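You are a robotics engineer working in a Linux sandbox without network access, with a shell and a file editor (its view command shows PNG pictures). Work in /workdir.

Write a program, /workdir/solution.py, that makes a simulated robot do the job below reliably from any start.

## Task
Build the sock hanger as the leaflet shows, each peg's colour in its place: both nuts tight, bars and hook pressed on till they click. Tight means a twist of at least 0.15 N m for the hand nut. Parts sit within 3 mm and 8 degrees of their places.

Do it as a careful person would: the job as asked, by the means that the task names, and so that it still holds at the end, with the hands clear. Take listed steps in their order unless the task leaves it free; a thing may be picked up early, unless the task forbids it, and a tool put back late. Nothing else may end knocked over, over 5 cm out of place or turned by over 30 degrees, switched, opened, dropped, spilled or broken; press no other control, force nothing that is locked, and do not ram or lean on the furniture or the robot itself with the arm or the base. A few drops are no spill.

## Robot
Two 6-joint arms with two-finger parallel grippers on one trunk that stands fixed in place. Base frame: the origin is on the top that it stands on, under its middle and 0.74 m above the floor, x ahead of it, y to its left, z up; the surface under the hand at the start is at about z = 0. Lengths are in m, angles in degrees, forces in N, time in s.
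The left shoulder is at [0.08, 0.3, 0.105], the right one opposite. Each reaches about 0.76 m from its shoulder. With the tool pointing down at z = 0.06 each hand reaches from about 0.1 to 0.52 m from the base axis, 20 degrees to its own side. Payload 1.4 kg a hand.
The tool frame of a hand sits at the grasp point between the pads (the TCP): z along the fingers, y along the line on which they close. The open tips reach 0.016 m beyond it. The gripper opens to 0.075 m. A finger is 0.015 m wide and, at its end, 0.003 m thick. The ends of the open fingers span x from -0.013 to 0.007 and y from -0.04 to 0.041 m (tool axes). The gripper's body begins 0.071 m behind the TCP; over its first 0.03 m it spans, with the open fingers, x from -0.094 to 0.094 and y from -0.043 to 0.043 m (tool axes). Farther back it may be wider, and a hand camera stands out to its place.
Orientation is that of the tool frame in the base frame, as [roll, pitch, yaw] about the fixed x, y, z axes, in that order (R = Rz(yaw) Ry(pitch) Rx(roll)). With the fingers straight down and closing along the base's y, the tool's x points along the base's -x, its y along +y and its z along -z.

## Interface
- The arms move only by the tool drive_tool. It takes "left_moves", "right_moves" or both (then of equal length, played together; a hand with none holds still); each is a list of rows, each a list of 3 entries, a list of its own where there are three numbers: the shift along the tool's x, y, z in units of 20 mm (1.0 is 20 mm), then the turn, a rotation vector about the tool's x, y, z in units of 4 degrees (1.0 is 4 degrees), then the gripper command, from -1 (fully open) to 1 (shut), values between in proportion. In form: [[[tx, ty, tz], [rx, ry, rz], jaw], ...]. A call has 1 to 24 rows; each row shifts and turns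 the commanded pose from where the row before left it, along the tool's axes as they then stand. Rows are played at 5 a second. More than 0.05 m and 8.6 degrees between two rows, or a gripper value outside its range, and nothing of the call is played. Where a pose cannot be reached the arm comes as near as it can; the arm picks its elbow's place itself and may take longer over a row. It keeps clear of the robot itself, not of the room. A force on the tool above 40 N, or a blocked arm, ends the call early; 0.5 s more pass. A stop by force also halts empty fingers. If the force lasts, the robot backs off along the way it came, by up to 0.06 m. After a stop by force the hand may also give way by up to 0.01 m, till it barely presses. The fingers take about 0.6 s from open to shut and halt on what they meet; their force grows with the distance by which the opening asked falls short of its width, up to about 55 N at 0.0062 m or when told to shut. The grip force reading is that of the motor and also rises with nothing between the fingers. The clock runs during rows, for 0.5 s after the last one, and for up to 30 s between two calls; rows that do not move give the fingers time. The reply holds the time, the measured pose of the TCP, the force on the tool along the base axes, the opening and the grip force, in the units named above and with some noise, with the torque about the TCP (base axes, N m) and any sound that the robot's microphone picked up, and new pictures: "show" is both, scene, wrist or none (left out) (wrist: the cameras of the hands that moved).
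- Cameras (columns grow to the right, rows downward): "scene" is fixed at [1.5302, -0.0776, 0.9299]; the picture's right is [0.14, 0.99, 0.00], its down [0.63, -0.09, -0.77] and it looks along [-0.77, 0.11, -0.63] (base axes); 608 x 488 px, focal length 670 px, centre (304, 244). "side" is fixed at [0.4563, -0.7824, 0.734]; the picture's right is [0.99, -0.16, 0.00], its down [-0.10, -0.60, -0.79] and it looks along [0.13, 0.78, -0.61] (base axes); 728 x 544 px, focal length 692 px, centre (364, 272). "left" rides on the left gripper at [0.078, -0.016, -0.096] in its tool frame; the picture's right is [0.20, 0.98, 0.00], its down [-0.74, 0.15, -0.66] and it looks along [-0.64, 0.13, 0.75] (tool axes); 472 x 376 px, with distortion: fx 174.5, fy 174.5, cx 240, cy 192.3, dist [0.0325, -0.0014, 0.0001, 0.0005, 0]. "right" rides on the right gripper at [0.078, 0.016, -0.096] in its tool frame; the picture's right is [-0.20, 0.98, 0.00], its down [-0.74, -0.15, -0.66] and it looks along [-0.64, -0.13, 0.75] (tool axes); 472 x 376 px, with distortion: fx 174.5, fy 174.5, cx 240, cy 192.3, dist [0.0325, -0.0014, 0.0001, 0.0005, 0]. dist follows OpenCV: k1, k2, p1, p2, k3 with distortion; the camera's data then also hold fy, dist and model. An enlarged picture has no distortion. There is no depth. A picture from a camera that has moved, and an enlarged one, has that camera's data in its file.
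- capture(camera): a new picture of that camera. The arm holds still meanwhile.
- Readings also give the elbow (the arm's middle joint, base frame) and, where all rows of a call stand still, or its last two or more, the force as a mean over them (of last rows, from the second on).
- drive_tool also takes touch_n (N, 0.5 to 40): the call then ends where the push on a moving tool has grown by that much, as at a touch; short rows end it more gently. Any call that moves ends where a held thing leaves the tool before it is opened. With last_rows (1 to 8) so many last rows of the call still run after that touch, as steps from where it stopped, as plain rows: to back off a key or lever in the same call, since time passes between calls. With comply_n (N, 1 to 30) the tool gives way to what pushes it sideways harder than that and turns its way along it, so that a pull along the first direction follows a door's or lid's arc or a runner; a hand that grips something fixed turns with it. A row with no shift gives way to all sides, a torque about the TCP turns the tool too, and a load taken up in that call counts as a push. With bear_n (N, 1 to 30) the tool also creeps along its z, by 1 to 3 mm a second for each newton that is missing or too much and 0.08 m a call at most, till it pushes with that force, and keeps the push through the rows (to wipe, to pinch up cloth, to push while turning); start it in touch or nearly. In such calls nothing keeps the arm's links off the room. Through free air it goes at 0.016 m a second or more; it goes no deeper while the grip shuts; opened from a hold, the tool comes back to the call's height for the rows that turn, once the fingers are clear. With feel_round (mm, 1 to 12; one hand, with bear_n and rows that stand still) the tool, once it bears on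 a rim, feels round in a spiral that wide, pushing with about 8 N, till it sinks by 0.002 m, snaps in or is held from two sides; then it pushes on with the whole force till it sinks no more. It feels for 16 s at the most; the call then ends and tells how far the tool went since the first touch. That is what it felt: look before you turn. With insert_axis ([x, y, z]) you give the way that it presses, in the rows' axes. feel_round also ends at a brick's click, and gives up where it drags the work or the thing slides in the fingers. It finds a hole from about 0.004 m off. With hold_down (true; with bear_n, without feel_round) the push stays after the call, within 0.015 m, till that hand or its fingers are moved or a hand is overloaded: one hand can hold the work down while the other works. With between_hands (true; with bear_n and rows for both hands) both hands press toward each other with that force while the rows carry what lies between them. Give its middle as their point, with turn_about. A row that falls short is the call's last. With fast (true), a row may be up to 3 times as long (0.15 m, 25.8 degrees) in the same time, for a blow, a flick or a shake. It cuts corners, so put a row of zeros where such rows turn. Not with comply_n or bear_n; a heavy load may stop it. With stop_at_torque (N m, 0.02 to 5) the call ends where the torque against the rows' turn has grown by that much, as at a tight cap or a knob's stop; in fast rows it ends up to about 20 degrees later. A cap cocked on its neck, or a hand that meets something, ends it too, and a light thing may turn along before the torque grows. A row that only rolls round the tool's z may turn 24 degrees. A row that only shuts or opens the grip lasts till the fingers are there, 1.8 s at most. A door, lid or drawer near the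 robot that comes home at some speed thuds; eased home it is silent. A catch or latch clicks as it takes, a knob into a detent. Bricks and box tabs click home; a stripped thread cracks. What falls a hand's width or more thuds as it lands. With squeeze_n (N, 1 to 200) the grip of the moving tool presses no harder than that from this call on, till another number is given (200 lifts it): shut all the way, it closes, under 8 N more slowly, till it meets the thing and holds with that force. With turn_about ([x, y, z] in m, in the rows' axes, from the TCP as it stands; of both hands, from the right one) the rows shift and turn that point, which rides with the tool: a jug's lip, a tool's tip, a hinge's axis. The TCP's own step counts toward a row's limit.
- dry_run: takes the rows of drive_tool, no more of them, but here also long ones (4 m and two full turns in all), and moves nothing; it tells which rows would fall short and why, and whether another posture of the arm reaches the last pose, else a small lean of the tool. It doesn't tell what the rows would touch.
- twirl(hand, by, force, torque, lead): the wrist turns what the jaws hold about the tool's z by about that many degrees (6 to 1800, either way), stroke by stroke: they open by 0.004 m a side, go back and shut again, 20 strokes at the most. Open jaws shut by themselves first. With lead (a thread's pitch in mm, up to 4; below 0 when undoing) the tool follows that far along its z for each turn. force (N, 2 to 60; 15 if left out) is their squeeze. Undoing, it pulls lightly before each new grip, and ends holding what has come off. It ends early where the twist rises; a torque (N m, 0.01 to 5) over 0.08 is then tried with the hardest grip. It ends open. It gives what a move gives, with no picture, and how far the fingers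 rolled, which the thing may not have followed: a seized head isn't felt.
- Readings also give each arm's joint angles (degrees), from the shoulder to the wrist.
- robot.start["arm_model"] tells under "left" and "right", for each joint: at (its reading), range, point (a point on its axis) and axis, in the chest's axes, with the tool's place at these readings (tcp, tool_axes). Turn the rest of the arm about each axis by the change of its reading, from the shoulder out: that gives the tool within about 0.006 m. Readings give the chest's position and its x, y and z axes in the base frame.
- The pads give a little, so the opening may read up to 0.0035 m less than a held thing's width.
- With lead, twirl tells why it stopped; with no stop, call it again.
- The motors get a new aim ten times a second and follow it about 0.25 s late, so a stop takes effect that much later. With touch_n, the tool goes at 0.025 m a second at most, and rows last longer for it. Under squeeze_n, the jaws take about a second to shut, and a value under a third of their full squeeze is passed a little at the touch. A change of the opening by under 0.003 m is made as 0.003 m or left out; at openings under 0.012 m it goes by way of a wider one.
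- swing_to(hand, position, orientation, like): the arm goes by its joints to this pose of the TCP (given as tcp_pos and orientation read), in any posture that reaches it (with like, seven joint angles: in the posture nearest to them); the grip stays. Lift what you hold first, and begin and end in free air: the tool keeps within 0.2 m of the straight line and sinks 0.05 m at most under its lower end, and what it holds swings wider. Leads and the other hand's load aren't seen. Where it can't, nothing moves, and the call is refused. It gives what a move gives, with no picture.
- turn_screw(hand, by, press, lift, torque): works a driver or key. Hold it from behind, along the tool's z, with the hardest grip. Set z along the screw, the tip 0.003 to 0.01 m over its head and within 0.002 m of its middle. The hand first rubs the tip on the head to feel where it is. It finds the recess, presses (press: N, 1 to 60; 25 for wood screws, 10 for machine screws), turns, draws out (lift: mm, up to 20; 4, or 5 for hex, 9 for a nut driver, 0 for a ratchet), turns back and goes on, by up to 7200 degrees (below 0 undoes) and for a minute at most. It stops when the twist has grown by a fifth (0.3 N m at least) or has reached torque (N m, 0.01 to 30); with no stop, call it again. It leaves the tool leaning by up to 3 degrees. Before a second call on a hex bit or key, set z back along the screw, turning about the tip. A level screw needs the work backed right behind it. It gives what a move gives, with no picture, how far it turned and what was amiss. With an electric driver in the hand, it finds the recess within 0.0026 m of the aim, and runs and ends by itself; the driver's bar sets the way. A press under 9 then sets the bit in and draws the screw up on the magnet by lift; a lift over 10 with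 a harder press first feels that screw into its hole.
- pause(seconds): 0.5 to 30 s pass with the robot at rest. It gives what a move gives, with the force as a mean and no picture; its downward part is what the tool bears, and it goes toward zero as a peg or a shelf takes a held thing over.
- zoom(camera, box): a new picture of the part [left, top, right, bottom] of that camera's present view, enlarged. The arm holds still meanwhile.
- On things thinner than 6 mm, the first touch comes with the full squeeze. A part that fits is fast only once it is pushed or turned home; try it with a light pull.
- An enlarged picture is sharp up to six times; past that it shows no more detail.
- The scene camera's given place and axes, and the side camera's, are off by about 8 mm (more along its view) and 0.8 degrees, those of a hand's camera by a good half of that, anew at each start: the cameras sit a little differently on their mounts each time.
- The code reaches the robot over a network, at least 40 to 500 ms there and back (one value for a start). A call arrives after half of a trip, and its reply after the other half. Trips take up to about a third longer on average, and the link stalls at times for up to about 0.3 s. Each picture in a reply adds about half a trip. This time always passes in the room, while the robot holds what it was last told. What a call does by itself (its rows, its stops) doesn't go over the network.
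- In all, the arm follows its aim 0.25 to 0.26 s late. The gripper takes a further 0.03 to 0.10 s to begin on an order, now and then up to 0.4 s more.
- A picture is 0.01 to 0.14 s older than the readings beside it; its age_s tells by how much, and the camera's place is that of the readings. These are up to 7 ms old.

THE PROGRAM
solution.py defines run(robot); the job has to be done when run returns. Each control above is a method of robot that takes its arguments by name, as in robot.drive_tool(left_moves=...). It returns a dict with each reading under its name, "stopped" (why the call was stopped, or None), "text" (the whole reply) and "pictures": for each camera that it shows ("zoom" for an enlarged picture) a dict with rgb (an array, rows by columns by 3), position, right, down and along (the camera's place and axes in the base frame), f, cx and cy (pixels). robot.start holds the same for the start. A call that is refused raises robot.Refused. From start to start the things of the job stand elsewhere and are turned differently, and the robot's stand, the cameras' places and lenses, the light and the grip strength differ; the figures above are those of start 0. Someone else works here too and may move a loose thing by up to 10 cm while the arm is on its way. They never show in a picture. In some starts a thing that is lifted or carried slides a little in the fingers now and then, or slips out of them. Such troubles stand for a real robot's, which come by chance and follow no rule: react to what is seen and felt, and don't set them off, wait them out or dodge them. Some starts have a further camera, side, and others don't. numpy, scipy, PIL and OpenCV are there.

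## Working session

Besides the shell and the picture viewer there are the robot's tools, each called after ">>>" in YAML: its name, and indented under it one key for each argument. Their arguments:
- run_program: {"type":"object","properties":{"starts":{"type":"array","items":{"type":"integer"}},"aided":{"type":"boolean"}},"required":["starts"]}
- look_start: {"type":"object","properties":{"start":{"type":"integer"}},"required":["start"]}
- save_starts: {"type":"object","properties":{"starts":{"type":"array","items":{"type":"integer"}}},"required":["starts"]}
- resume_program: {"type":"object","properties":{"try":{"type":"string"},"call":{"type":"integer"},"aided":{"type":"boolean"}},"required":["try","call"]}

Start 0 reads:
time: 0.0
left_tcp_pos: [0.3945, 0.2942, 0.1283]
left_orientation: [-179.3, -1.3, -179.9]
left_wrist_force: [1.2, -0.1, 0.7]
left_wrist_torque: [-0.03, 0.0, -0.02]
left_grip_width: 0.075
left_grasp_force: 0.3
left_joint angles: [0.5, 25.3, 0.0, 73.1, 82.9, 89.3, 0.6]
left_elbow: [0.1931, 0.2991, 0.344]
right_tcp_pos: [0.2937, -0.3738, 0.1289]
right_orientation: [179.4, 0.3, -180.0]
right_wrist_force: [0.8, -0.2, -0.2]
right_wrist_torque: [0.0, -0.01, 0.01]
right_grip_width: 0.075
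right_grasp_force: 0.0
right_joint angles: [-15.3, 3.2, 0.0, 100.5, 76.2, 89.4, -15.2]
right_elbow: [0.0929, -0.3092, 0.3689]
chest position: [-0.0001, 0.0002, 0.1052]
chest axes: [[1.0, 0.0, 0.0], [0.0, 1.0, 0.0], [0.0, 0.0, 1.0]]
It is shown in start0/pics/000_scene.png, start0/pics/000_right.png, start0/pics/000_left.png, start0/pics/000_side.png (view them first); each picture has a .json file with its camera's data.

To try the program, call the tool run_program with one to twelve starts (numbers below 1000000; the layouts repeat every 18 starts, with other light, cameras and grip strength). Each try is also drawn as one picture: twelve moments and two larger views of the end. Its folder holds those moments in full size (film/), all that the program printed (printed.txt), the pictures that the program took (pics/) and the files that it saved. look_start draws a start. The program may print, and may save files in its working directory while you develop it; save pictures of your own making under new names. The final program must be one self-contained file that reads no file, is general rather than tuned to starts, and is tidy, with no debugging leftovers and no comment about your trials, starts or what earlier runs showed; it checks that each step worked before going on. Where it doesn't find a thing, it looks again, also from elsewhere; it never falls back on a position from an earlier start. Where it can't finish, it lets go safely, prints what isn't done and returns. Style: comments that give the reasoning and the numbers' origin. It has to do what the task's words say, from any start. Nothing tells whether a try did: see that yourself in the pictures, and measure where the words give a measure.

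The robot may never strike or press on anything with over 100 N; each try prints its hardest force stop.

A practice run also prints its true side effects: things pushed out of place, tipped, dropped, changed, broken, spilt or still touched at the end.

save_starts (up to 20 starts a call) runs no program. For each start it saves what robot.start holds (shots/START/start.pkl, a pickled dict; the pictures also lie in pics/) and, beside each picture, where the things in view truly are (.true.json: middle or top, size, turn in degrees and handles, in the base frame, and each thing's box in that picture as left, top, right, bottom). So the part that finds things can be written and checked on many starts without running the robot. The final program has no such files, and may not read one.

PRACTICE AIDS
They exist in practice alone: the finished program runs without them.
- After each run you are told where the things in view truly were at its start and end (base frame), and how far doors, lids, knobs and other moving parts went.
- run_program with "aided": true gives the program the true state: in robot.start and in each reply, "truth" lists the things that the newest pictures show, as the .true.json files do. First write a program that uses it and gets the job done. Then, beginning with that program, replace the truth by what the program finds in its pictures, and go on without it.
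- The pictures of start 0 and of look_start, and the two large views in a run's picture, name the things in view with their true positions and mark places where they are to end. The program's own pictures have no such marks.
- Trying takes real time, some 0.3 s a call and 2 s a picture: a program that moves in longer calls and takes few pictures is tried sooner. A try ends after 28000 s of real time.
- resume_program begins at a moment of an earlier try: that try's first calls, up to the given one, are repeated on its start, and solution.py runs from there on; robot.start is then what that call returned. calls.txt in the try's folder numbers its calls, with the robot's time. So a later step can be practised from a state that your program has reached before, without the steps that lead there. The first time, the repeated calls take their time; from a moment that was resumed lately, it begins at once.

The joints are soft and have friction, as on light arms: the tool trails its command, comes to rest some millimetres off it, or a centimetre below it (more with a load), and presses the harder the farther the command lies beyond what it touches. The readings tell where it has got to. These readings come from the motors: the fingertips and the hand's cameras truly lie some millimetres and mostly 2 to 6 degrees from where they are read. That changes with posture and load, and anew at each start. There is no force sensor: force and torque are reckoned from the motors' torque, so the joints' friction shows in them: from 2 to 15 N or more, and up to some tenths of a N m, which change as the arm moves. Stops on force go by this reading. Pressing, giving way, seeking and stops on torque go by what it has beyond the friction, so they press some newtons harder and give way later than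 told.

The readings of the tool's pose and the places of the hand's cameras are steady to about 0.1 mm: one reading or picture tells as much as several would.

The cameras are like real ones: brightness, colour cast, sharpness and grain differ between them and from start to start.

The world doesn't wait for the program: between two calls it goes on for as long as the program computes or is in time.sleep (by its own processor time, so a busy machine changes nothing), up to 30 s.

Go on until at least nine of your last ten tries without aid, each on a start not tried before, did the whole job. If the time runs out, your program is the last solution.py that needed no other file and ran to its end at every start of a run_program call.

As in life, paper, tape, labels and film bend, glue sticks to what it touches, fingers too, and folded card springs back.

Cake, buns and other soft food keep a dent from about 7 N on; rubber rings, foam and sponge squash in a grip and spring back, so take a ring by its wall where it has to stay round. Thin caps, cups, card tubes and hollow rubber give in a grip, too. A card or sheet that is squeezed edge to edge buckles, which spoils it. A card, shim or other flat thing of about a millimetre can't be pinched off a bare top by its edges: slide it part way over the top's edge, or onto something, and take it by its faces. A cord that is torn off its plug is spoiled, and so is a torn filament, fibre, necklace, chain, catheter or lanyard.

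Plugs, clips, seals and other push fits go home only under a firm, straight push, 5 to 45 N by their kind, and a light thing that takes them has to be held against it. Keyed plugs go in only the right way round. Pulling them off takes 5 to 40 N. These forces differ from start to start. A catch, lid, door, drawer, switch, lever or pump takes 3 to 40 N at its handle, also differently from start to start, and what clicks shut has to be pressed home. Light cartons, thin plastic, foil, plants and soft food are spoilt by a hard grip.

```bash
cd /workdir; ls -laR . | head -50; cat start0/pics/*.json; nproc; free -g; python3 -c "import numpy, scipy, cv2, PIL; print(numpy.__version__, scipy.__version__, cv2.__version__, PIL.__version__)"; python3 --version
```

```text
.:
total 16
drwxr-xr-x  4 agent agent 4096 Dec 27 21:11 .
drwxr-xr-x 22 root  root  4096 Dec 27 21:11 ..
drwxr-xr-x  2 agent agent 4096 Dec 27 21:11 pics
drwxr-xr-x  3 agent agent 4096 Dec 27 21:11 start0

./pics:
total 8
drwxr-xr-x 2 agent agent 4096 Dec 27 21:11 .
drwxr-xr-x 4 agent agent 4096 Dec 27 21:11 ..

./start0:
total 12
drwxr-xr-x 3 agent agent 4096 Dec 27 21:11 .
drwxr-xr-x 4 agent agent 4096 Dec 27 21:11 ..
drwxr-xr-x 2 agent agent 4096 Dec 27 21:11 pics

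./start0/pics:
total 1712
drwxr-xr-x 2 agent agent   4096 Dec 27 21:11 .
drwxr-xr-x 3 agent agent   4096 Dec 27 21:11 ..
-rw-r--r-- 1 agent agent    276 Jan  1  1970 000_left.json
-rw-r--r-- 1 agent agent 296254 Jan  1  1970 000_left.png
-rw-r--r-- 1 agent agent    278 Jan  1  1970 000_right.json
-rw-r--r-- 1 agent agent 253432 Jan  1  1970 000_right.png
-rw-r--r-- 1 agent agent    197 Jan  1  1970 000_scene.json
-rw-r--r-- 1 agent agent 561024 Jan  1  1970 000_scene.png
-rw-r--r-- 1 agent agent    197 Jan  1  1970 000_side.json
-rw-r--r-- 1 agent agent 612528 Jan  1  1970 000_side.png
{"position": [0.3183, 0.2787, 0.2266], "right": [-0.2037, 0.9791, -0.0059], "down": [0.7527, 0.1605, 0.6384], "along": [0.626, 0.1256, -0.7697], "f": 174.5, "cx": 240.0, "cy": 192.3, "fy": 174.5, "dist": [0.0325, -0.0014, 0.0001, 0.0005, 0], "model": "radial", "age_s": 0.021}{"position": [0.2148, -0.3582, 0.2249], "right": [0.2039, 0.9789, 0.0112], "down": [0.7349, -0.1605, 0.6589], "along": [0.6468, -0.1261, -0.7522], "f": 174.5, "cx": 240.0, "cy": 192.3, "fy": 174.5, "dist": [0.0325, -0.0014, 0.0001, 0.0005, 0], "model": "radial", "age_s": 0.045}{"position": [1.5302, -0.0776, 0.9299], "right": [0.138, 0.9904, 0.0], "down": [0.6283, -0.0876, -0.7731], "along": [-0.7657, 0.1067, -0.6343], "f": 670.4, "cx": 304.0, "cy": 244.0, "age_s": 0.044}{"position": [0.4563, -0.7824, 0.734], "right": [0.9869, -0.1613, 0.0], "down": [-0.098, -0.5997, -0.7942], "along": [0.1281, 0.7838, -0.6077], "f": 692.5, "cx": 364.0, "cy": 272.0, "age_s": 0.026}2
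               total        used        free      shared  buff/cache   available
Mem:               3           0           3           0           0           3
Swap:              0           0           0
2.3.5 1.16.1 4.12.0 12.3.0
Python 3.13.15
```

View /workdir/start0/pics/000_scene.png

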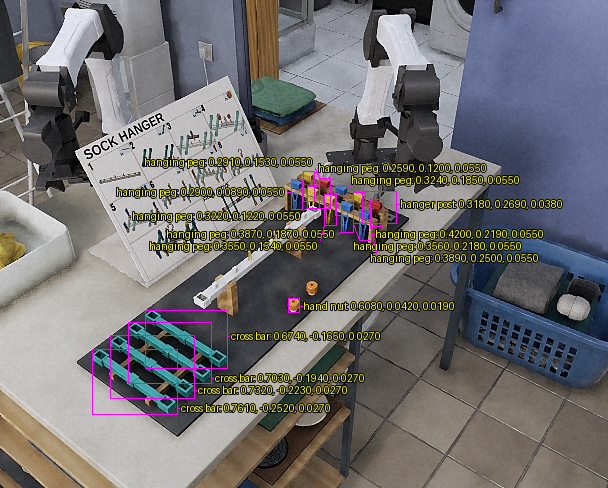

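View /workdir/start0/pics/000_side.png

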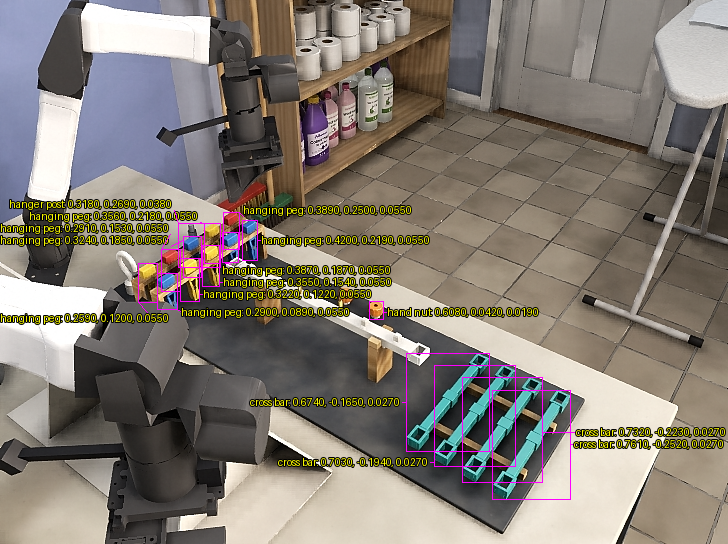

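View /workdir/start0/pics/000_left.png

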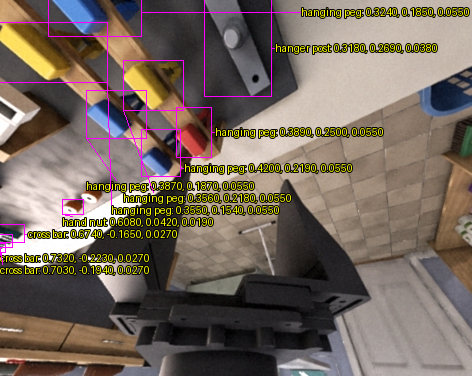

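View /workdir/start0/pics/000_right.png

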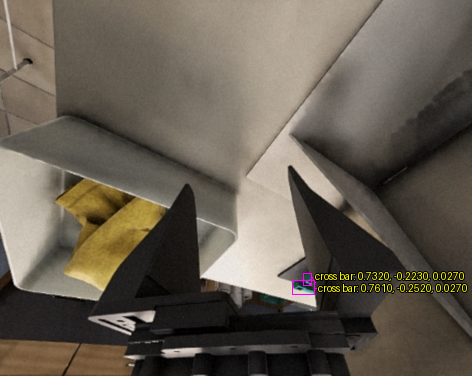

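```bash
cd /workdir; cat > solution.py << 'EOF'
import numpy as np
def run(robot):
    print({k:v for k,v in robot.start.items() if k not in ('pictures',)})
    def z(cam, box):
        r = robot.zoom(camera=cam, box=box)
        p = r['pictures']['zoom']
        print(cam, box, p['rgb'].shape, {k:v for k,v in p.items() if k!='rgb'})
        return r
    r = z('scene',[60,70,300,300])
    print(r['text'])
    z('scene',[75,120,175,220])
    z('scene',[150,75,250,175])
    z('scene',[100,190,200,290])
    z('scene',[180,140,280,240])
    z('scene',[270,150,410,260])
    z('scene',[180,190,340,330])
    z('scene',[80,300,240,430])
    z('side',[100,190,280,330])
    z('side',[230,250,440,400])
    z('side',[390,340,590,510])
EOF
```

```text
(no output)
```

>>> run_program:
  starts: [0]
  aided: true

```text
start 0: the program ran to its end; ended at 2 s after 11 calls; force stops 0; side effects: none; picture: runs/001_start0/film.png
truly, at the start (base frame, m): hanging peg middle [0.387, 0.187, 0.055], turned 135.0 degrees; hanging peg middle [0.29, 0.089, 0.055], turned 135.0 degrees; hanging peg middle [0.324, 0.185, 0.055], turned 135.0 degrees; hanging peg middle [0.42, 0.219, 0.055], turned 135.0 degrees; hanging peg middle [0.322, 0.122, 0.055], turned 135.0 degrees; hanging peg middle [0.356, 0.218, 0.055], turned 135.0 degrees; hanging peg middle [0.259, 0.12, 0.055], turned 135.0 degrees; hanging peg middle [0.355, 0.154, 0.055], turned 135.0 degrees; hanging peg middle [0.389, 0.25, 0.055], turned 135.0 degrees; hanging peg middle [0.291, 0.153, 0.055], turned 135.0 degrees; hanger post middle [0.318, 0.269, 0.038], turned -135.0 degrees; cross bar middle [0.761, -0.252, 0.027], turned 135.0 degrees; cross bar middle [0.732, -0.223, 0.027], turned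 135.0 degrees; cross bar middle [0.703, -0.194, 0.027], turned 135.0 degrees; cross bar middle [0.674, -0.165, 0.027], turned 135.0 degrees; hand nut middle [0.608, 0.042, 0.019], turned 135.0 degrees
truly, at the end (base frame, m): hanging peg middle [0.387, 0.187, 0.055], turned 135.0 degrees; hanging peg middle [0.29, 0.089, 0.055], turned 135.0 degrees; hanging peg middle [0.324, 0.185, 0.055], turned 135.0 degrees; hanging peg middle [0.42, 0.219, 0.055], turned 135.0 degrees; hanging peg middle [0.322, 0.122, 0.055], turned 135.0 degrees; hanging peg middle [0.356, 0.218, 0.055], turned 135.0 degrees; hanging peg middle [0.259, 0.12, 0.055], turned 135.0 degrees; hanging peg middle [0.355, 0.154, 0.055], turned 135.0 degrees; hanging peg middle [0.389, 0.25, 0.055], turned 135.0 degrees; hanging peg middle [0.291, 0.153, 0.055], turned 135.0 degrees; hanger post middle [0.318, 0.269, 0.038], turned -135.0 degrees; cross bar middle [0.761, -0.252, 0.027], turned 135.0 degrees; cross bar middle [0.732, -0.223, 0.027], turned 135.0 degrees; cross bar middle [0.703, -0.194, 0.027], turned 135.0 degrees; cross bar middle [0.674, -0.165, 0.027], turned 135.0 degrees; hand nut middle [0.608, 0.042, 0.019], turned 135.0 degrees
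': 0.041}
scene [150, 75, 250, 175] (488, 608, 3) {'position': array([ 1.5302, -0.0776,  0.9299]), 'right': array([0.138 , 0.9904, 0.    ]), 'down': array([ 0.6283, -0.0876, -0.7731]), 'along': array([-0.7657,  0.1067, -0.6343]), 'f': 3271.5, 'cx': 811.5, 'cy': 824.7, 'age_s': 0.048}
scene [100, 190, 200, 290] (488, 608, 3) {'position': array([ 1.5302, -0.0776,  0.9299]), 'right': array([0.138 , 0.9904, 0.    ]), 'down': array([ 0.6283, -0.0876, -0.7731]), 'along': array([-0.7657,  0.1067, -0.6343]), 'f': 3271.5, 'cx': 1055.5, 'cy': 263.5, 'age_s': 0.032}
scene [180, 140, 280, 240] (488, 608, 3) {'position': array([ 1.5302, -0.0776,  0.9299]), 'right': array([0.138 , 0.9904, 0.    ]), 'down': array([ 0.6283, -0.0876, -0.7731]), 'along': array([-0.7657,  0.1067, -0.6343]), 'f': 3271.5, 'cx': 665.1, 'cy': 507.5, 'age_s': 0.039}
scene [270, 150, 410, 260] (488, 608, 3) {'position': array([ 1.5302, -0.0776,  0.9299]), 'right': array([0.138 , 0.9904, 0.    ]), 'down': array([ 0.6283, -0.0876, -0.7731]), 'along': array([-0.7657,  0.1067, -0.6343]), 'f': 2911.4, 'cx': 147.7, 'cy': 413.4, 'age_s': 0.023}
scene [180, 190, 340, 330] (488, 608, 3) {'position': array([ 1.5302, -0.0776,  0.9299]), 'right': array([0.138 , 0.9904, 0.    ]), 'down': array([ 0.6283, -0.0876, -0.7731]), 'along': array([-0.7657,  0.1067, -0.6343]), 'f': 2336.8, 'cx': 457.4, 'cy': 188.2, 'age_s': 0.04}
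scene [80, 300, 240, 430] (488, 608, 3) {'position': array([ 1.5302, -0.0776,  0.9299]), 'right': array([0.138 , 0.9904, 0.    ]), 'down': array([ 0.6283, -0.0876, -0.7731]), 'along': array([-0.7657,  0.1067, -0.6343]), 'f': 2516.5, 'cx': 844.6, 'cy': -210.2, 'age_s': 0.021}
side [100, 190, 280, 330] (544, 728, 3) {'position': array([ 0.4563, -0.7824,  0.734 ]), 'right': array([ 0.9869, -0.1613,  0.    ]), 'down': array([-0.098 , -0.5997, -0.7942]), 'along': array([ 0.1281,  0.7838, -0.6077]), 'f': 2690.9, 'cx': 1040.1, 'cy': 318.6, 'age_s': 0.044}
side [230, 250, 440, 400] (544, 728, 3) {'position': array([ 0.4563, -0.7824,  0.734 ]), 'right': array([ 0.9869, -0.1613,  0.    ]), 'down': array([-0.098 , -0.5997, -0.7942]), 'along': array([ 0.1281,  0.7838, -0.6077]), 'f': 2400.7, 'cx': 464.5, 'cy': 88.3, 'age_s': 0.039}
side [390, 340, 590, 510] (544, 728, 3) {'position': array([ 0.4563, -0.7824,  0.734 ]), 'right': array([ 0.9869, -0.1613,  0.    ]), 'down': array([-0.098 , -0.5997, -0.7942]), 'along': array([ 0.1281,  0.7838, -0.6077]), 'f': 2216.0, 'cx': -39.2, 'cy': -217.6, 'age_s': 0.036}
```

>>> save_starts:
  starts: [0,1,2,3,4,5,6,7,8,9,10,11,12,13,14,15,16,17]

```text
shots/0: start.pkl, pics/000_scene.true.json, pics/000_right.true.json, pics/000_left.true.json, pics/000_side.true.json
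shots/1: start.pkl, pics/000_scene.true.json, pics/000_right.true.json, pics/000_left.true.json, pics/000_side.true.json
shots/2: start.pkl, pics/000_scene.true.json, pics/000_right.true.json, pics/000_left.true.json, pics/000_side.true.json
shots/3: start.pkl, pics/000_scene.true.json, pics/000_right.true.json, pics/000_left.true.json, pics/000_side.true.json
shots/4: start.pkl, pics/000_scene.true.json, pics/000_right.true.json, pics/000_left.true.json, pics/000_side.true.json
shots/5: start.pkl, pics/000_scene.true.json, pics/000_right.true.json, pics/000_left.true.json, pics/000_side.true.json
shots/6: start.pkl, pics/000_scene.true.json, pics/000_right.true.json, pics/000_left.true.json, pics/000_side.true.json
shots/7: start.pkl, pics/000_scene.true.json, pics/000_right.true.json, pics/000_left.true.json, pics/000_side.true.json
shots/8: start.pkl, pics/000_scene.true.json, pics/000_right.true.json, pics/000_left.true.json, pics/000_side.true.json
shots/9: start.pkl, pics/000_scene.true.json, pics/000_right.true.json, pics/000_left.true.json, pics/000_side.true.json
shots/10: start.pkl, pics/000_scene.true.json, pics/000_right.true.json, pics/000_left.true.json, pics/000_side.true.json
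shots/11: start.pkl, pics/000_scene.true.json, pics/000_right.true.json, pics/000_left.true.json, pics/000_side.true.json
shots/12: start.pkl, pics/000_scene.true.json, pics/000_right.true.json, pics/000_left.true.json, pics/000_side.true.json
shots/13: start.pkl, pics/000_scene.true.json, pics/000_right.true.json, pics/000_left.true.json, pics/000_side.true.json
shots/14: start.pkl, pics/000_scene.true.json, pics/000_right.true.json, pics/000_left.true.json, pics/000_side.true.json
shots/15: start.pkl, pics/000_scene.true.json, pics/000_right.true.json, pics/000_left.true.json, pics/000_side.true.json
shots/16: start.pkl, pics/000_scene.true.json, pics/000_right.true.json, pics/000_left.true.json, pics/000_side.true.json
shots/17: start.pkl, pics/000_scene.true.json, pics/000_right.true.json, pics/000_left.true.json, pics/000_side.true.json
```

```bash
cd /workdir; ls -R runs/001_start0 shots/0; head -c 9000 runs/001_start0/printed.txt; cat runs/001_start0/calls.txt; cat shots/0/pics/000_scene.true.json
```

```text
runs/001_start0:
calls.txt
film
film.png
pics
printed.txt
solution.py

runs/001_start0/film:
00_0s.png
01_0s.png
02_0s.png
03_0s.png
04_0s.png
05_0s.png
06_2s.png
07_2s.png
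08_2s.png
09_2s.png
10_2s.png
11_2s.png

runs/001_start0/pics:
000_left.json
000_left.png
000_right.json
000_right.png
000_scene.json
000_scene.png
000_side.json
000_side.png
001_zoom.json
001_zoom.png
002_zoom.json
002_zoom.png
003_zoom.json
003_zoom.png
004_zoom.json
004_zoom.png
005_zoom.json
005_zoom.png
006_zoom.json
006_zoom.png
007_zoom.json
007_zoom.png
008_zoom.json
008_zoom.png
009_zoom.json
009_zoom.png
010_zoom.json
010_zoom.png
011_zoom.json
011_zoom.png

shots/0:
pics
start.pkl

shots/0/pics:
000_left.json
000_left.png
000_left.true.json
000_right.json
000_right.png
000_right.true.json
000_scene.json
000_scene.png
000_scene.true.json
000_side.json
000_side.png
000_side.true.json
{'stopped': None, 'text': 'time: 0.0\nleft_tcp_pos: [0.3945, 0.2942, 0.1283]\nleft_orientation: [-179.3, -1.3, -179.9]\nleft_wrist_force: [1.2, -0.1, 0.7]\nleft_wrist_torque: [-0.03, 0.0, -0.02]\nleft_grip_width: 0.075\nleft_grasp_force: 0.3\nleft_joint angles: [0.5, 25.3, 0.0, 73.1, 82.9, 89.3, 0.6]\nleft_elbow: [0.1931, 0.2991, 0.344]\nright_tcp_pos: [0.2937, -0.3738, 0.1289]\nright_orientation: [179.4, 0.3, -180.0]\nright_wrist_force: [0.8, -0.2, -0.2]\nright_wrist_torque: [0.0, -0.01, 0.01]\nright_grip_width: 0.075\nright_grasp_force: 0.0\nright_joint angles: [-15.3, 3.2, 0.0, 100.5, 76.2, 89.4, -15.2]\nright_elbow: [0.0929, -0.3092, 0.3689]\nchest position: [-0.0001, 0.0002, 0.1052]\nchest axes: [[1.0, 0.0, 0.0], [0.0, 1.0, 0.0], [0.0, 0.0, 1.0]]', 'time': 0.0, 'left_tcp_pos': [0.3945, 0.2942, 0.1283], 'left_orientation': [-179.3, -1.3, -179.9], 'left_wrist_force': [1.2, -0.1, 0.7], 'left_wrist_torque': [-0.03, 0.0, -0.02], 'left_grip_width': 0.075, 'left_grasp_force': 0.3, 'left_joint angles': [0.5, 25.3, 0.0, 73.1, 82.9, 89.3, 0.6], 'left_elbow': [0.1931, 0.2991, 0.344], 'right_tcp_pos':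 [0.2937, -0.3738, 0.1289], 'right_orientation': [179.4, 0.3, -180.0], 'right_wrist_force': [0.8, -0.2, -0.2], 'right_wrist_torque': [0.0, -0.01, 0.01], 'right_grip_width': 0.075, 'right_grasp_force': 0.0, 'right_joint angles': [-15.3, 3.2, 0.0, 100.5, 76.2, 89.4, -15.2], 'right_elbow': [0.0929, -0.3092, 0.3689], 'chest position': [-0.0001, 0.0002, 0.1052], 'chest axes': [[1.0, 0.0, 0.0], [0.0, 1.0, 0.0], [0.0, 0.0, 1.0]], 'truth': [{'name': 'hanging peg', 'centre': [0.387, 0.187, 0.055], 'size': [0.013, 0.024, 0.073], 'yaw': 135.0, 'tilt': 0, 'foot_top_z': [0.018, 0.091]}, {'name': 'hanging peg', 'centre': [0.29, 0.089, 0.055], 'size': [0.013, 0.024, 0.073], 'yaw': 135.0, 'tilt': 0, 'foot_top_z': [0.018, 0.091]}, {'name': 'hanging peg', 'centre': [0.324, 0.185, 0.055], 'size': [0.013, 0.024, 0.073], 'yaw': 135.0, 'tilt': 0, 'foot_top_z': [0.018, 0.091]}, {'name': 'hanging peg', 'centre': [0.42, 0.219, 0.055], 'size': [0.013, 0.024, 0.073], 'yaw': 135.0, 'tilt': 0, 'foot_top_z': [0.018, 0.091]}, {'name': 'hanging peg', 'centre': [0.322, 0.122, 0.055], 'size': [0.013, 0.024, 0.073], 'yaw': 135.0, 'tilt': 0, 'foot_top_z': [0.018, 0.091]}, {'name': 'hanging peg', 'centre': [0.356, 0.218, 0.055], 'size': [0.013, 0.024, 0.073], 'yaw': 135.0, 'tilt': 0, 'foot_top_z': [0.018, 0.091]}, {'name': 'hanging peg', 'centre': [0.259, 0.12, 0.055], 'size': [0.013, 0.024, 0.073], 'yaw': 135.0, 'tilt': 0, 'foot_top_z': [0.018, 0.091]}, {'name': 'hanging peg', 'centre': [0.355, 0.154, 0.055], 'size': [0.013, 0.024, 0.073], 'yaw': 135.0, 'tilt': 0, 'foot_top_z': [0.018, 0.091]}, {'name': 'hanging peg', 'centre': [0.389, 0.25, 0.055], 'size': [0.013, 0.024, 0.073], 'yaw': 135.0, 'tilt': 0, 'foot_top_z': [0.018, 0.091]}, {'name': 'hanging peg', 'centre': [0.291, 0.153, 0.055], 'size': [0.013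, 0.024, 0.073], 'yaw': 135.0, 'tilt': 0, 'foot_top_z': [0.018, 0.091]}, {'name': 'hanger post', 'centre': [0.318, 0.269, 0.038], 'size': [0.1, 0.022, 0.059], 'yaw': -135.0, 'tilt': 0, 'foot_top_z': [0.008, 0.067]}, {'name': 'cross bar', 'centre': [0.761, -0.252, 0.027], 'size': [0.019, 0.189, 0.014], 'yaw': 135.0, 'tilt': 0, 'foot_top_z': [0.02, 0.034]}, {'name': 'cross bar', 'centre': [0.732, -0.223, 0.027], 'size': [0.019, 0.189, 0.014], 'yaw': 135.0, 'tilt': 0, 'foot_top_z': [0.02, 0.034]}, {'name': 'cross bar', 'centre': [0.703, -0.194, 0.027], 'size': [0.019, 0.189, 0.014], 'yaw': 135.0, 'tilt': 0, 'foot_top_z': [0.02, 0.034]}, {'name': 'cross bar', 'centre': [0.674, -0.165, 0.027], 'size': [0.019, 0.189, 0.014], 'yaw': 135.0, 'tilt': 0, 'foot_top_z': [0.02, 0.034]}, {'name': 'hand nut', 'centre': [0.608, 0.042, 0.019], 'size': [0.022, 0.022, 0.022], 'yaw': 135.0, 'tilt': 0, 'foot_top_z': [0.008, 0.03]}], 'arm_model': {'left': {'at': [0.52, 25.25, 0.0, 73.09, 82.91, 89.31, 0.6], 'range': [[-148.0, 173.0], [-88.0, 118.0], [0.0, 0.0], [2.0, 175.0], [-88.0, 88.0], [2.0, 178.0], [-118.0, 118.0]], 'point': [[0.06, 0.3, -0.0409], [0.08, 0.2998, 0.0], [0.08, 0.2998, 0.0], [0.1926, 0.2988, 0.2388], [0.4437, 0.2965, 0.2626], [0.4816, 0.2962, 0.1878], [0.4413, 0.2961, 0.1534]], 'axis': [[0.0, 0.0, -1.0], [0.0091, 1.0, 0.0], [0.0, 0.0, 0.0], [0.0091, 1.0, 0.0], [0.0091, 1.0, 0.0], [0.9997, -0.0091, -0.0218], [0.0219, 0.0118, 0.9997]], 'slides': [False, False, False, False, False, False, False], 'tcp': [0.3945, 0.2945, 0.0234], 'tool_axes': [[-0.9998, -0.0013, 0.022], [-0.0016, 0.9999, -0.0117], [-0.0219, -0.0118, -0.9997]]}, 'right': {'at': [-15.27, 3.16, 0.0, 100.45, 76.22, 89.38, -15.23], 'range': [[-148.0, 173.0], [-88.0, 118.0], [0.0, 0.0], [2.0, 175.0], [-88.0, 88.0], [2.0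, 178.0], [-118.0, 118.0]], 'point': [[0.06, -0.3, -0.0409], [0.0793, -0.3052, 0.0], [0.0793, -0.3052, 0.0], [0.0933, -0.3091, 0.2636], [0.3367, -0.3755, 0.2643], [0.375, -0.386, 0.1904], [0.3371, -0.3752, 0.155]], 'axis': [[0.0, 0.0, 1.0], [0.2633, 0.9647, 0.0], [0.0, 0.0, 0.0], [0.2633, 0.9647, 0.0], [0.2633, 0.9647, 0.0], [-0.9647, 0.2633, -0.0029], [0.0056, 0.0096, -0.9999]], 'slides': [False, False, False, False, False, False, False], 'tcp': [0.2938, -0.3739, 0.0238], 'tool_axes': [[-1.0, 0.0007, -0.0056], [0.0006, 1.0, 0.0096], [0.0056, 0.0096, -0.9999]]}}}
scene [60, 70, 300, 300] (488, 608, 3) {'position': array([ 1.5302, -0.0776,  0.9299]), 'right': array([0.138 , 0.9904, 0.    ]), 'down': array([ 0.6283, -0.0876, -0.7731]), 'along': array([-0.7657,  0.1067, -0.6343]), 'f': 1422.4, 'cx': 567.1, 'cy': 369.2, 'age_s': 0.024}
2.12 times; it has an f, cx and cy of its own
scene [75, 120, 175, 220] (488, 608, 3) {'position': array([ 1.5302, -0.0776,  0.9299]), 'right': array([0.138 , 0.9904, 0.    ]), 'down': array([ 0.6283, -0.0876, -0.7731]), 'along': array([-0.7657,  0.1067, -0.6343]), 'f': 3271.5, 'cx': 1177.5, 'cy': 605.1, 'age_s': 0.041}
scene [150, 75, 250, 175] (488, 608, 3) {'position': array([ 1.5302, -0.0776,  0.9299]), 'right': array([0.138 , 0.9904, 0.    ]), 'down': array([ 0.6283, -0.0876, -0.7731]), 'along': array([-0.7657,  0.1067, -0.6343]), 'f': 3271.5, 'cx': 811.5, 'cy': 824.7, 'age_s': 0.048}
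scene [100, 190, 200, 290] (488, 608, 3) {'position': array([ 1.5302, -0.0776,  0.9299]), 'right': array([0.138 , 0.9904, 0.    ]), 'down': array([ 0.6283, -0.0876, -0.7731]), 'along': array([-0.7657,  0.1067, -0.6343]), 'f': 3271.5, 'cx': 1055.5, 'cy': 263.5, 'age_s': 0.032}
scene [180, 140, 280, 240] (488, 608, 3) {'position': array([ 1.5302, -0.0776,  0.9299]), 'right': array([0.138 , 0.9904, 0.    ]), 'down': array([ 0.6283, -0.0876, -0.7731]), 'along': array([-0.7657,  0.1067, -0.6343]), 'f': 3271.5, 'cx': 665.1, 'cy': 507.5, 'age_s': 0.039}
scene [270, 150, 410, 260] (488, 608, 3) {'position': array([ 1.5302, -0.0776,  0.9299]), 'right': array([0.138 , 0.9904, 0.    ]), 'down': array([ 0.6283, -0.0876, -0.7731]), 'along': array([-0.7657,  0.1067, -0.6343]), 'f': 2911.4, 'cx': 147.7, 'cy': 413.4, 'age_s': 0.023}
scene [180, 190, 340, 330] (488, 608, 3) {'position': array([ 1.5302, -0.0776,  0.9299]), 'right': array([0.138 , 0.9904, 0.    ]), 'down': array([ 0.6283, -0.0876, -0.7731]), 'along': array([-0.7657,  0.1067, -0.6343]), 'f': 2336.8, 'cx': 457.4, 'cy': 188.2, 'age_s': 0.04}
scene [80, 300, 240, 430] (488, 608, 3) {'position': array([ 1.5302, -0.0776,  0.9299]), 'right': array([0.138 , 0.9904, 0.    ]), 'down': array([ 0.6283, -0.0876, -0.7731]), 'along': array([-0.7657,  0.1067, -0.6343]), 'f': 2516.5, 'cx': 844.6, 'cy': -210.2, 'age_s': 0.021}
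side [100, 190, 280, 330] (544, 728, 3) {'position': array([ 0.4563, -0.7824,  0.734 ]), 'right': array([ 0.9869, -0.1613,  0.    ]), 'down': array([-0.098 , -0.5997, -0.7942]), 'along': array([ 0.1281,  0.7838, -0.6077]), 'f': 2690.9, 'cx': 1040.1, 'cy': 318.6, 'age_s': 0.044}
side [230, 250, 440, 400] (544, 728, 3) {'position': array([ 0.4563, -0.7824,  0.734 ]), 'right': array([ 0.9869, -0.1613,  0.    ]), 'down': array([-0.098 , -0.5997, -0.7942]), 'along': array([ 0.1281,  0.7838, -0.6077]), 'f': 2400.7, 'cx': 464.5, 'cy': 88.3, 'age_s': 0.039}
side [390, 340, 590, 510] (544, 728, 3) {'position': array([ 0.4563, -0.7824,  0.734 ]), 'right': array([ 0.9869, -0.1613,  0.    ]), 'down': array([-0.098 , -0.5997, -0.7942]), 'along': array([ 0.1281,  0.7838, -0.6077]), 'f': 2216.0, 'cx': -39.2, 'cy': -217.6, 'age_s': 0.036}
1 0.1 s zoom
2 0.2 s zoom
3 0.4 s zoom
4 0.5 s zoom
5 0.7 s zoom
6 0.8 s zoom
7 1.0 s zoom
8 1.1 s zoom
9 1.3 s zoom
10 1.5 s zoom
11 1.7 s zoom
{"time_s": 0.0, "things": [{"name": "hanging peg", "centre": [0.387, 0.187, 0.055], "size": [0.013, 0.024, 0.073], "yaw": 135.0, "tilt": 0, "foot_top_z": [0.018, 0.091], "box": [341, 201, 353, 232]}, {"name": "hanging peg", "centre": [0.29, 0.089, 0.055], "size": [0.013, 0.024, 0.073], "yaw": 135.0, "tilt": 0, "foot_top_z": [0.018, 0.091], "box": [291, 179, 302, 209]}, {"name": "hanging peg", "centre": [0.324, 0.185, 0.055], "size": [0.013, 0.024, 0.073], "yaw": 135.0, "tilt": 0, "foot_top_z": [0.018, 0.091], "box": [335, 185, 347, 215]}, {"name": "hanging peg", "centre": [0.42, 0.219, 0.055], "size": [0.013, 0.024, 0.073], "yaw": 135.0, "tilt": 0, "foot_top_z": [0.018, 0.091], "box": [359, 209, 371, 240]}, {"name": "hanging peg", "centre": [0.322, 0.122, 0.055], "size": [0.013, 0.024, 0.073], "yaw": 135.0, "tilt":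 0, "foot_top_z": [0.018, 0.091], "box": [307, 186, 319, 208]}, {"name": "hanging peg", "centre": [0.356, 0.218, 0.055], "size": [0.013, 0.024, 0.073], "yaw": 135.0, "tilt": 0, "foot_top_z": [0.018, 0.091], "box": [353, 192, 365, 223]}, {"name": "hanging peg", "centre": [0.259, 0.12, 0.055], "size": [0.013, 0.024, 0.073], "yaw": 135.0, "tilt": 0, "foot_top_z": [0.018, 0.091], "box": [303, 171, 314, 201]}, {"name": "hanging peg", "centre": [0.355, 0.154, 0.055], "size": [0.013, 0.024, 0.073], "yaw": 135.0, "tilt": 0, "foot_top_z": [0.018, 0.091], "box": [324, 194, 336, 225]}, {"name": "hanging peg", "centre": [0.389, 0.25, 0.055], "size": [0.013, 0.024, 0.073], "yaw": 135.0, "tilt": 0, "foot_top_z": [0.018, 0.091], "box": [370, 199, 383, 226]}, {"name": "hanging peg", "centre": [0.291, 0.153, 0.055], "size": [0.013, 0.024, 0.073], "yaw": 135.0, "tilt": 0, "foot_top_z": [0.018, 0.091], "box": [319, 178, 330, 208]}, {"name": "hanger post", "centre": [0.318, 0.269, 0.038], "size": [0.1, 0.022, 0.059], "yaw": -135.0, "tilt": 0, "foot_top_z": [0.008, 0.067], "box": [362, 191, 396, 223]}, {"name": "cross bar", "centre": [0.761, -0.252, 0.027], "size": [0.019, 0.189, 0.014], "yaw": 135.0, "tilt": 0, "foot_top_z": [0.02, 0.034], "box": [92, 349, 177, 414]}, {"name": "cross bar", "centre": [0.732, -0.223, 0.027], "size": [0.019, 0.189, 0.014], "yaw": 135.0, "tilt": 0, "foot_top_z": [0.02, 0.034], "box": [110, 335, 194, 398]}, {"name": "cross bar", "centre": [0.703, -0.194, 0.027], "size": [0.019, 0.189, 0.014], "yaw": 135.0, "tilt": 0, "foot_top_z": [0.02, 0.034], "box": [128, 322, 211, 383]}, {"name": "cross bar", "centre": [0.674, -0.165, 0.027], "size": [0.019, 0.189, 0.014], "yaw": 135.0, "tilt": 0, "foot_top_z": [0.02, 0.034], "box": [145, 310, 227, 368]}, {"name": "hand nut",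 "centre": [0.608, 0.042, 0.019], "size": [0.022, 0.022, 0.022], "yaw": 135.0, "tilt": 0, "foot_top_z": [0.008, 0.03], "box": [288, 298, 299, 312]}]}
```

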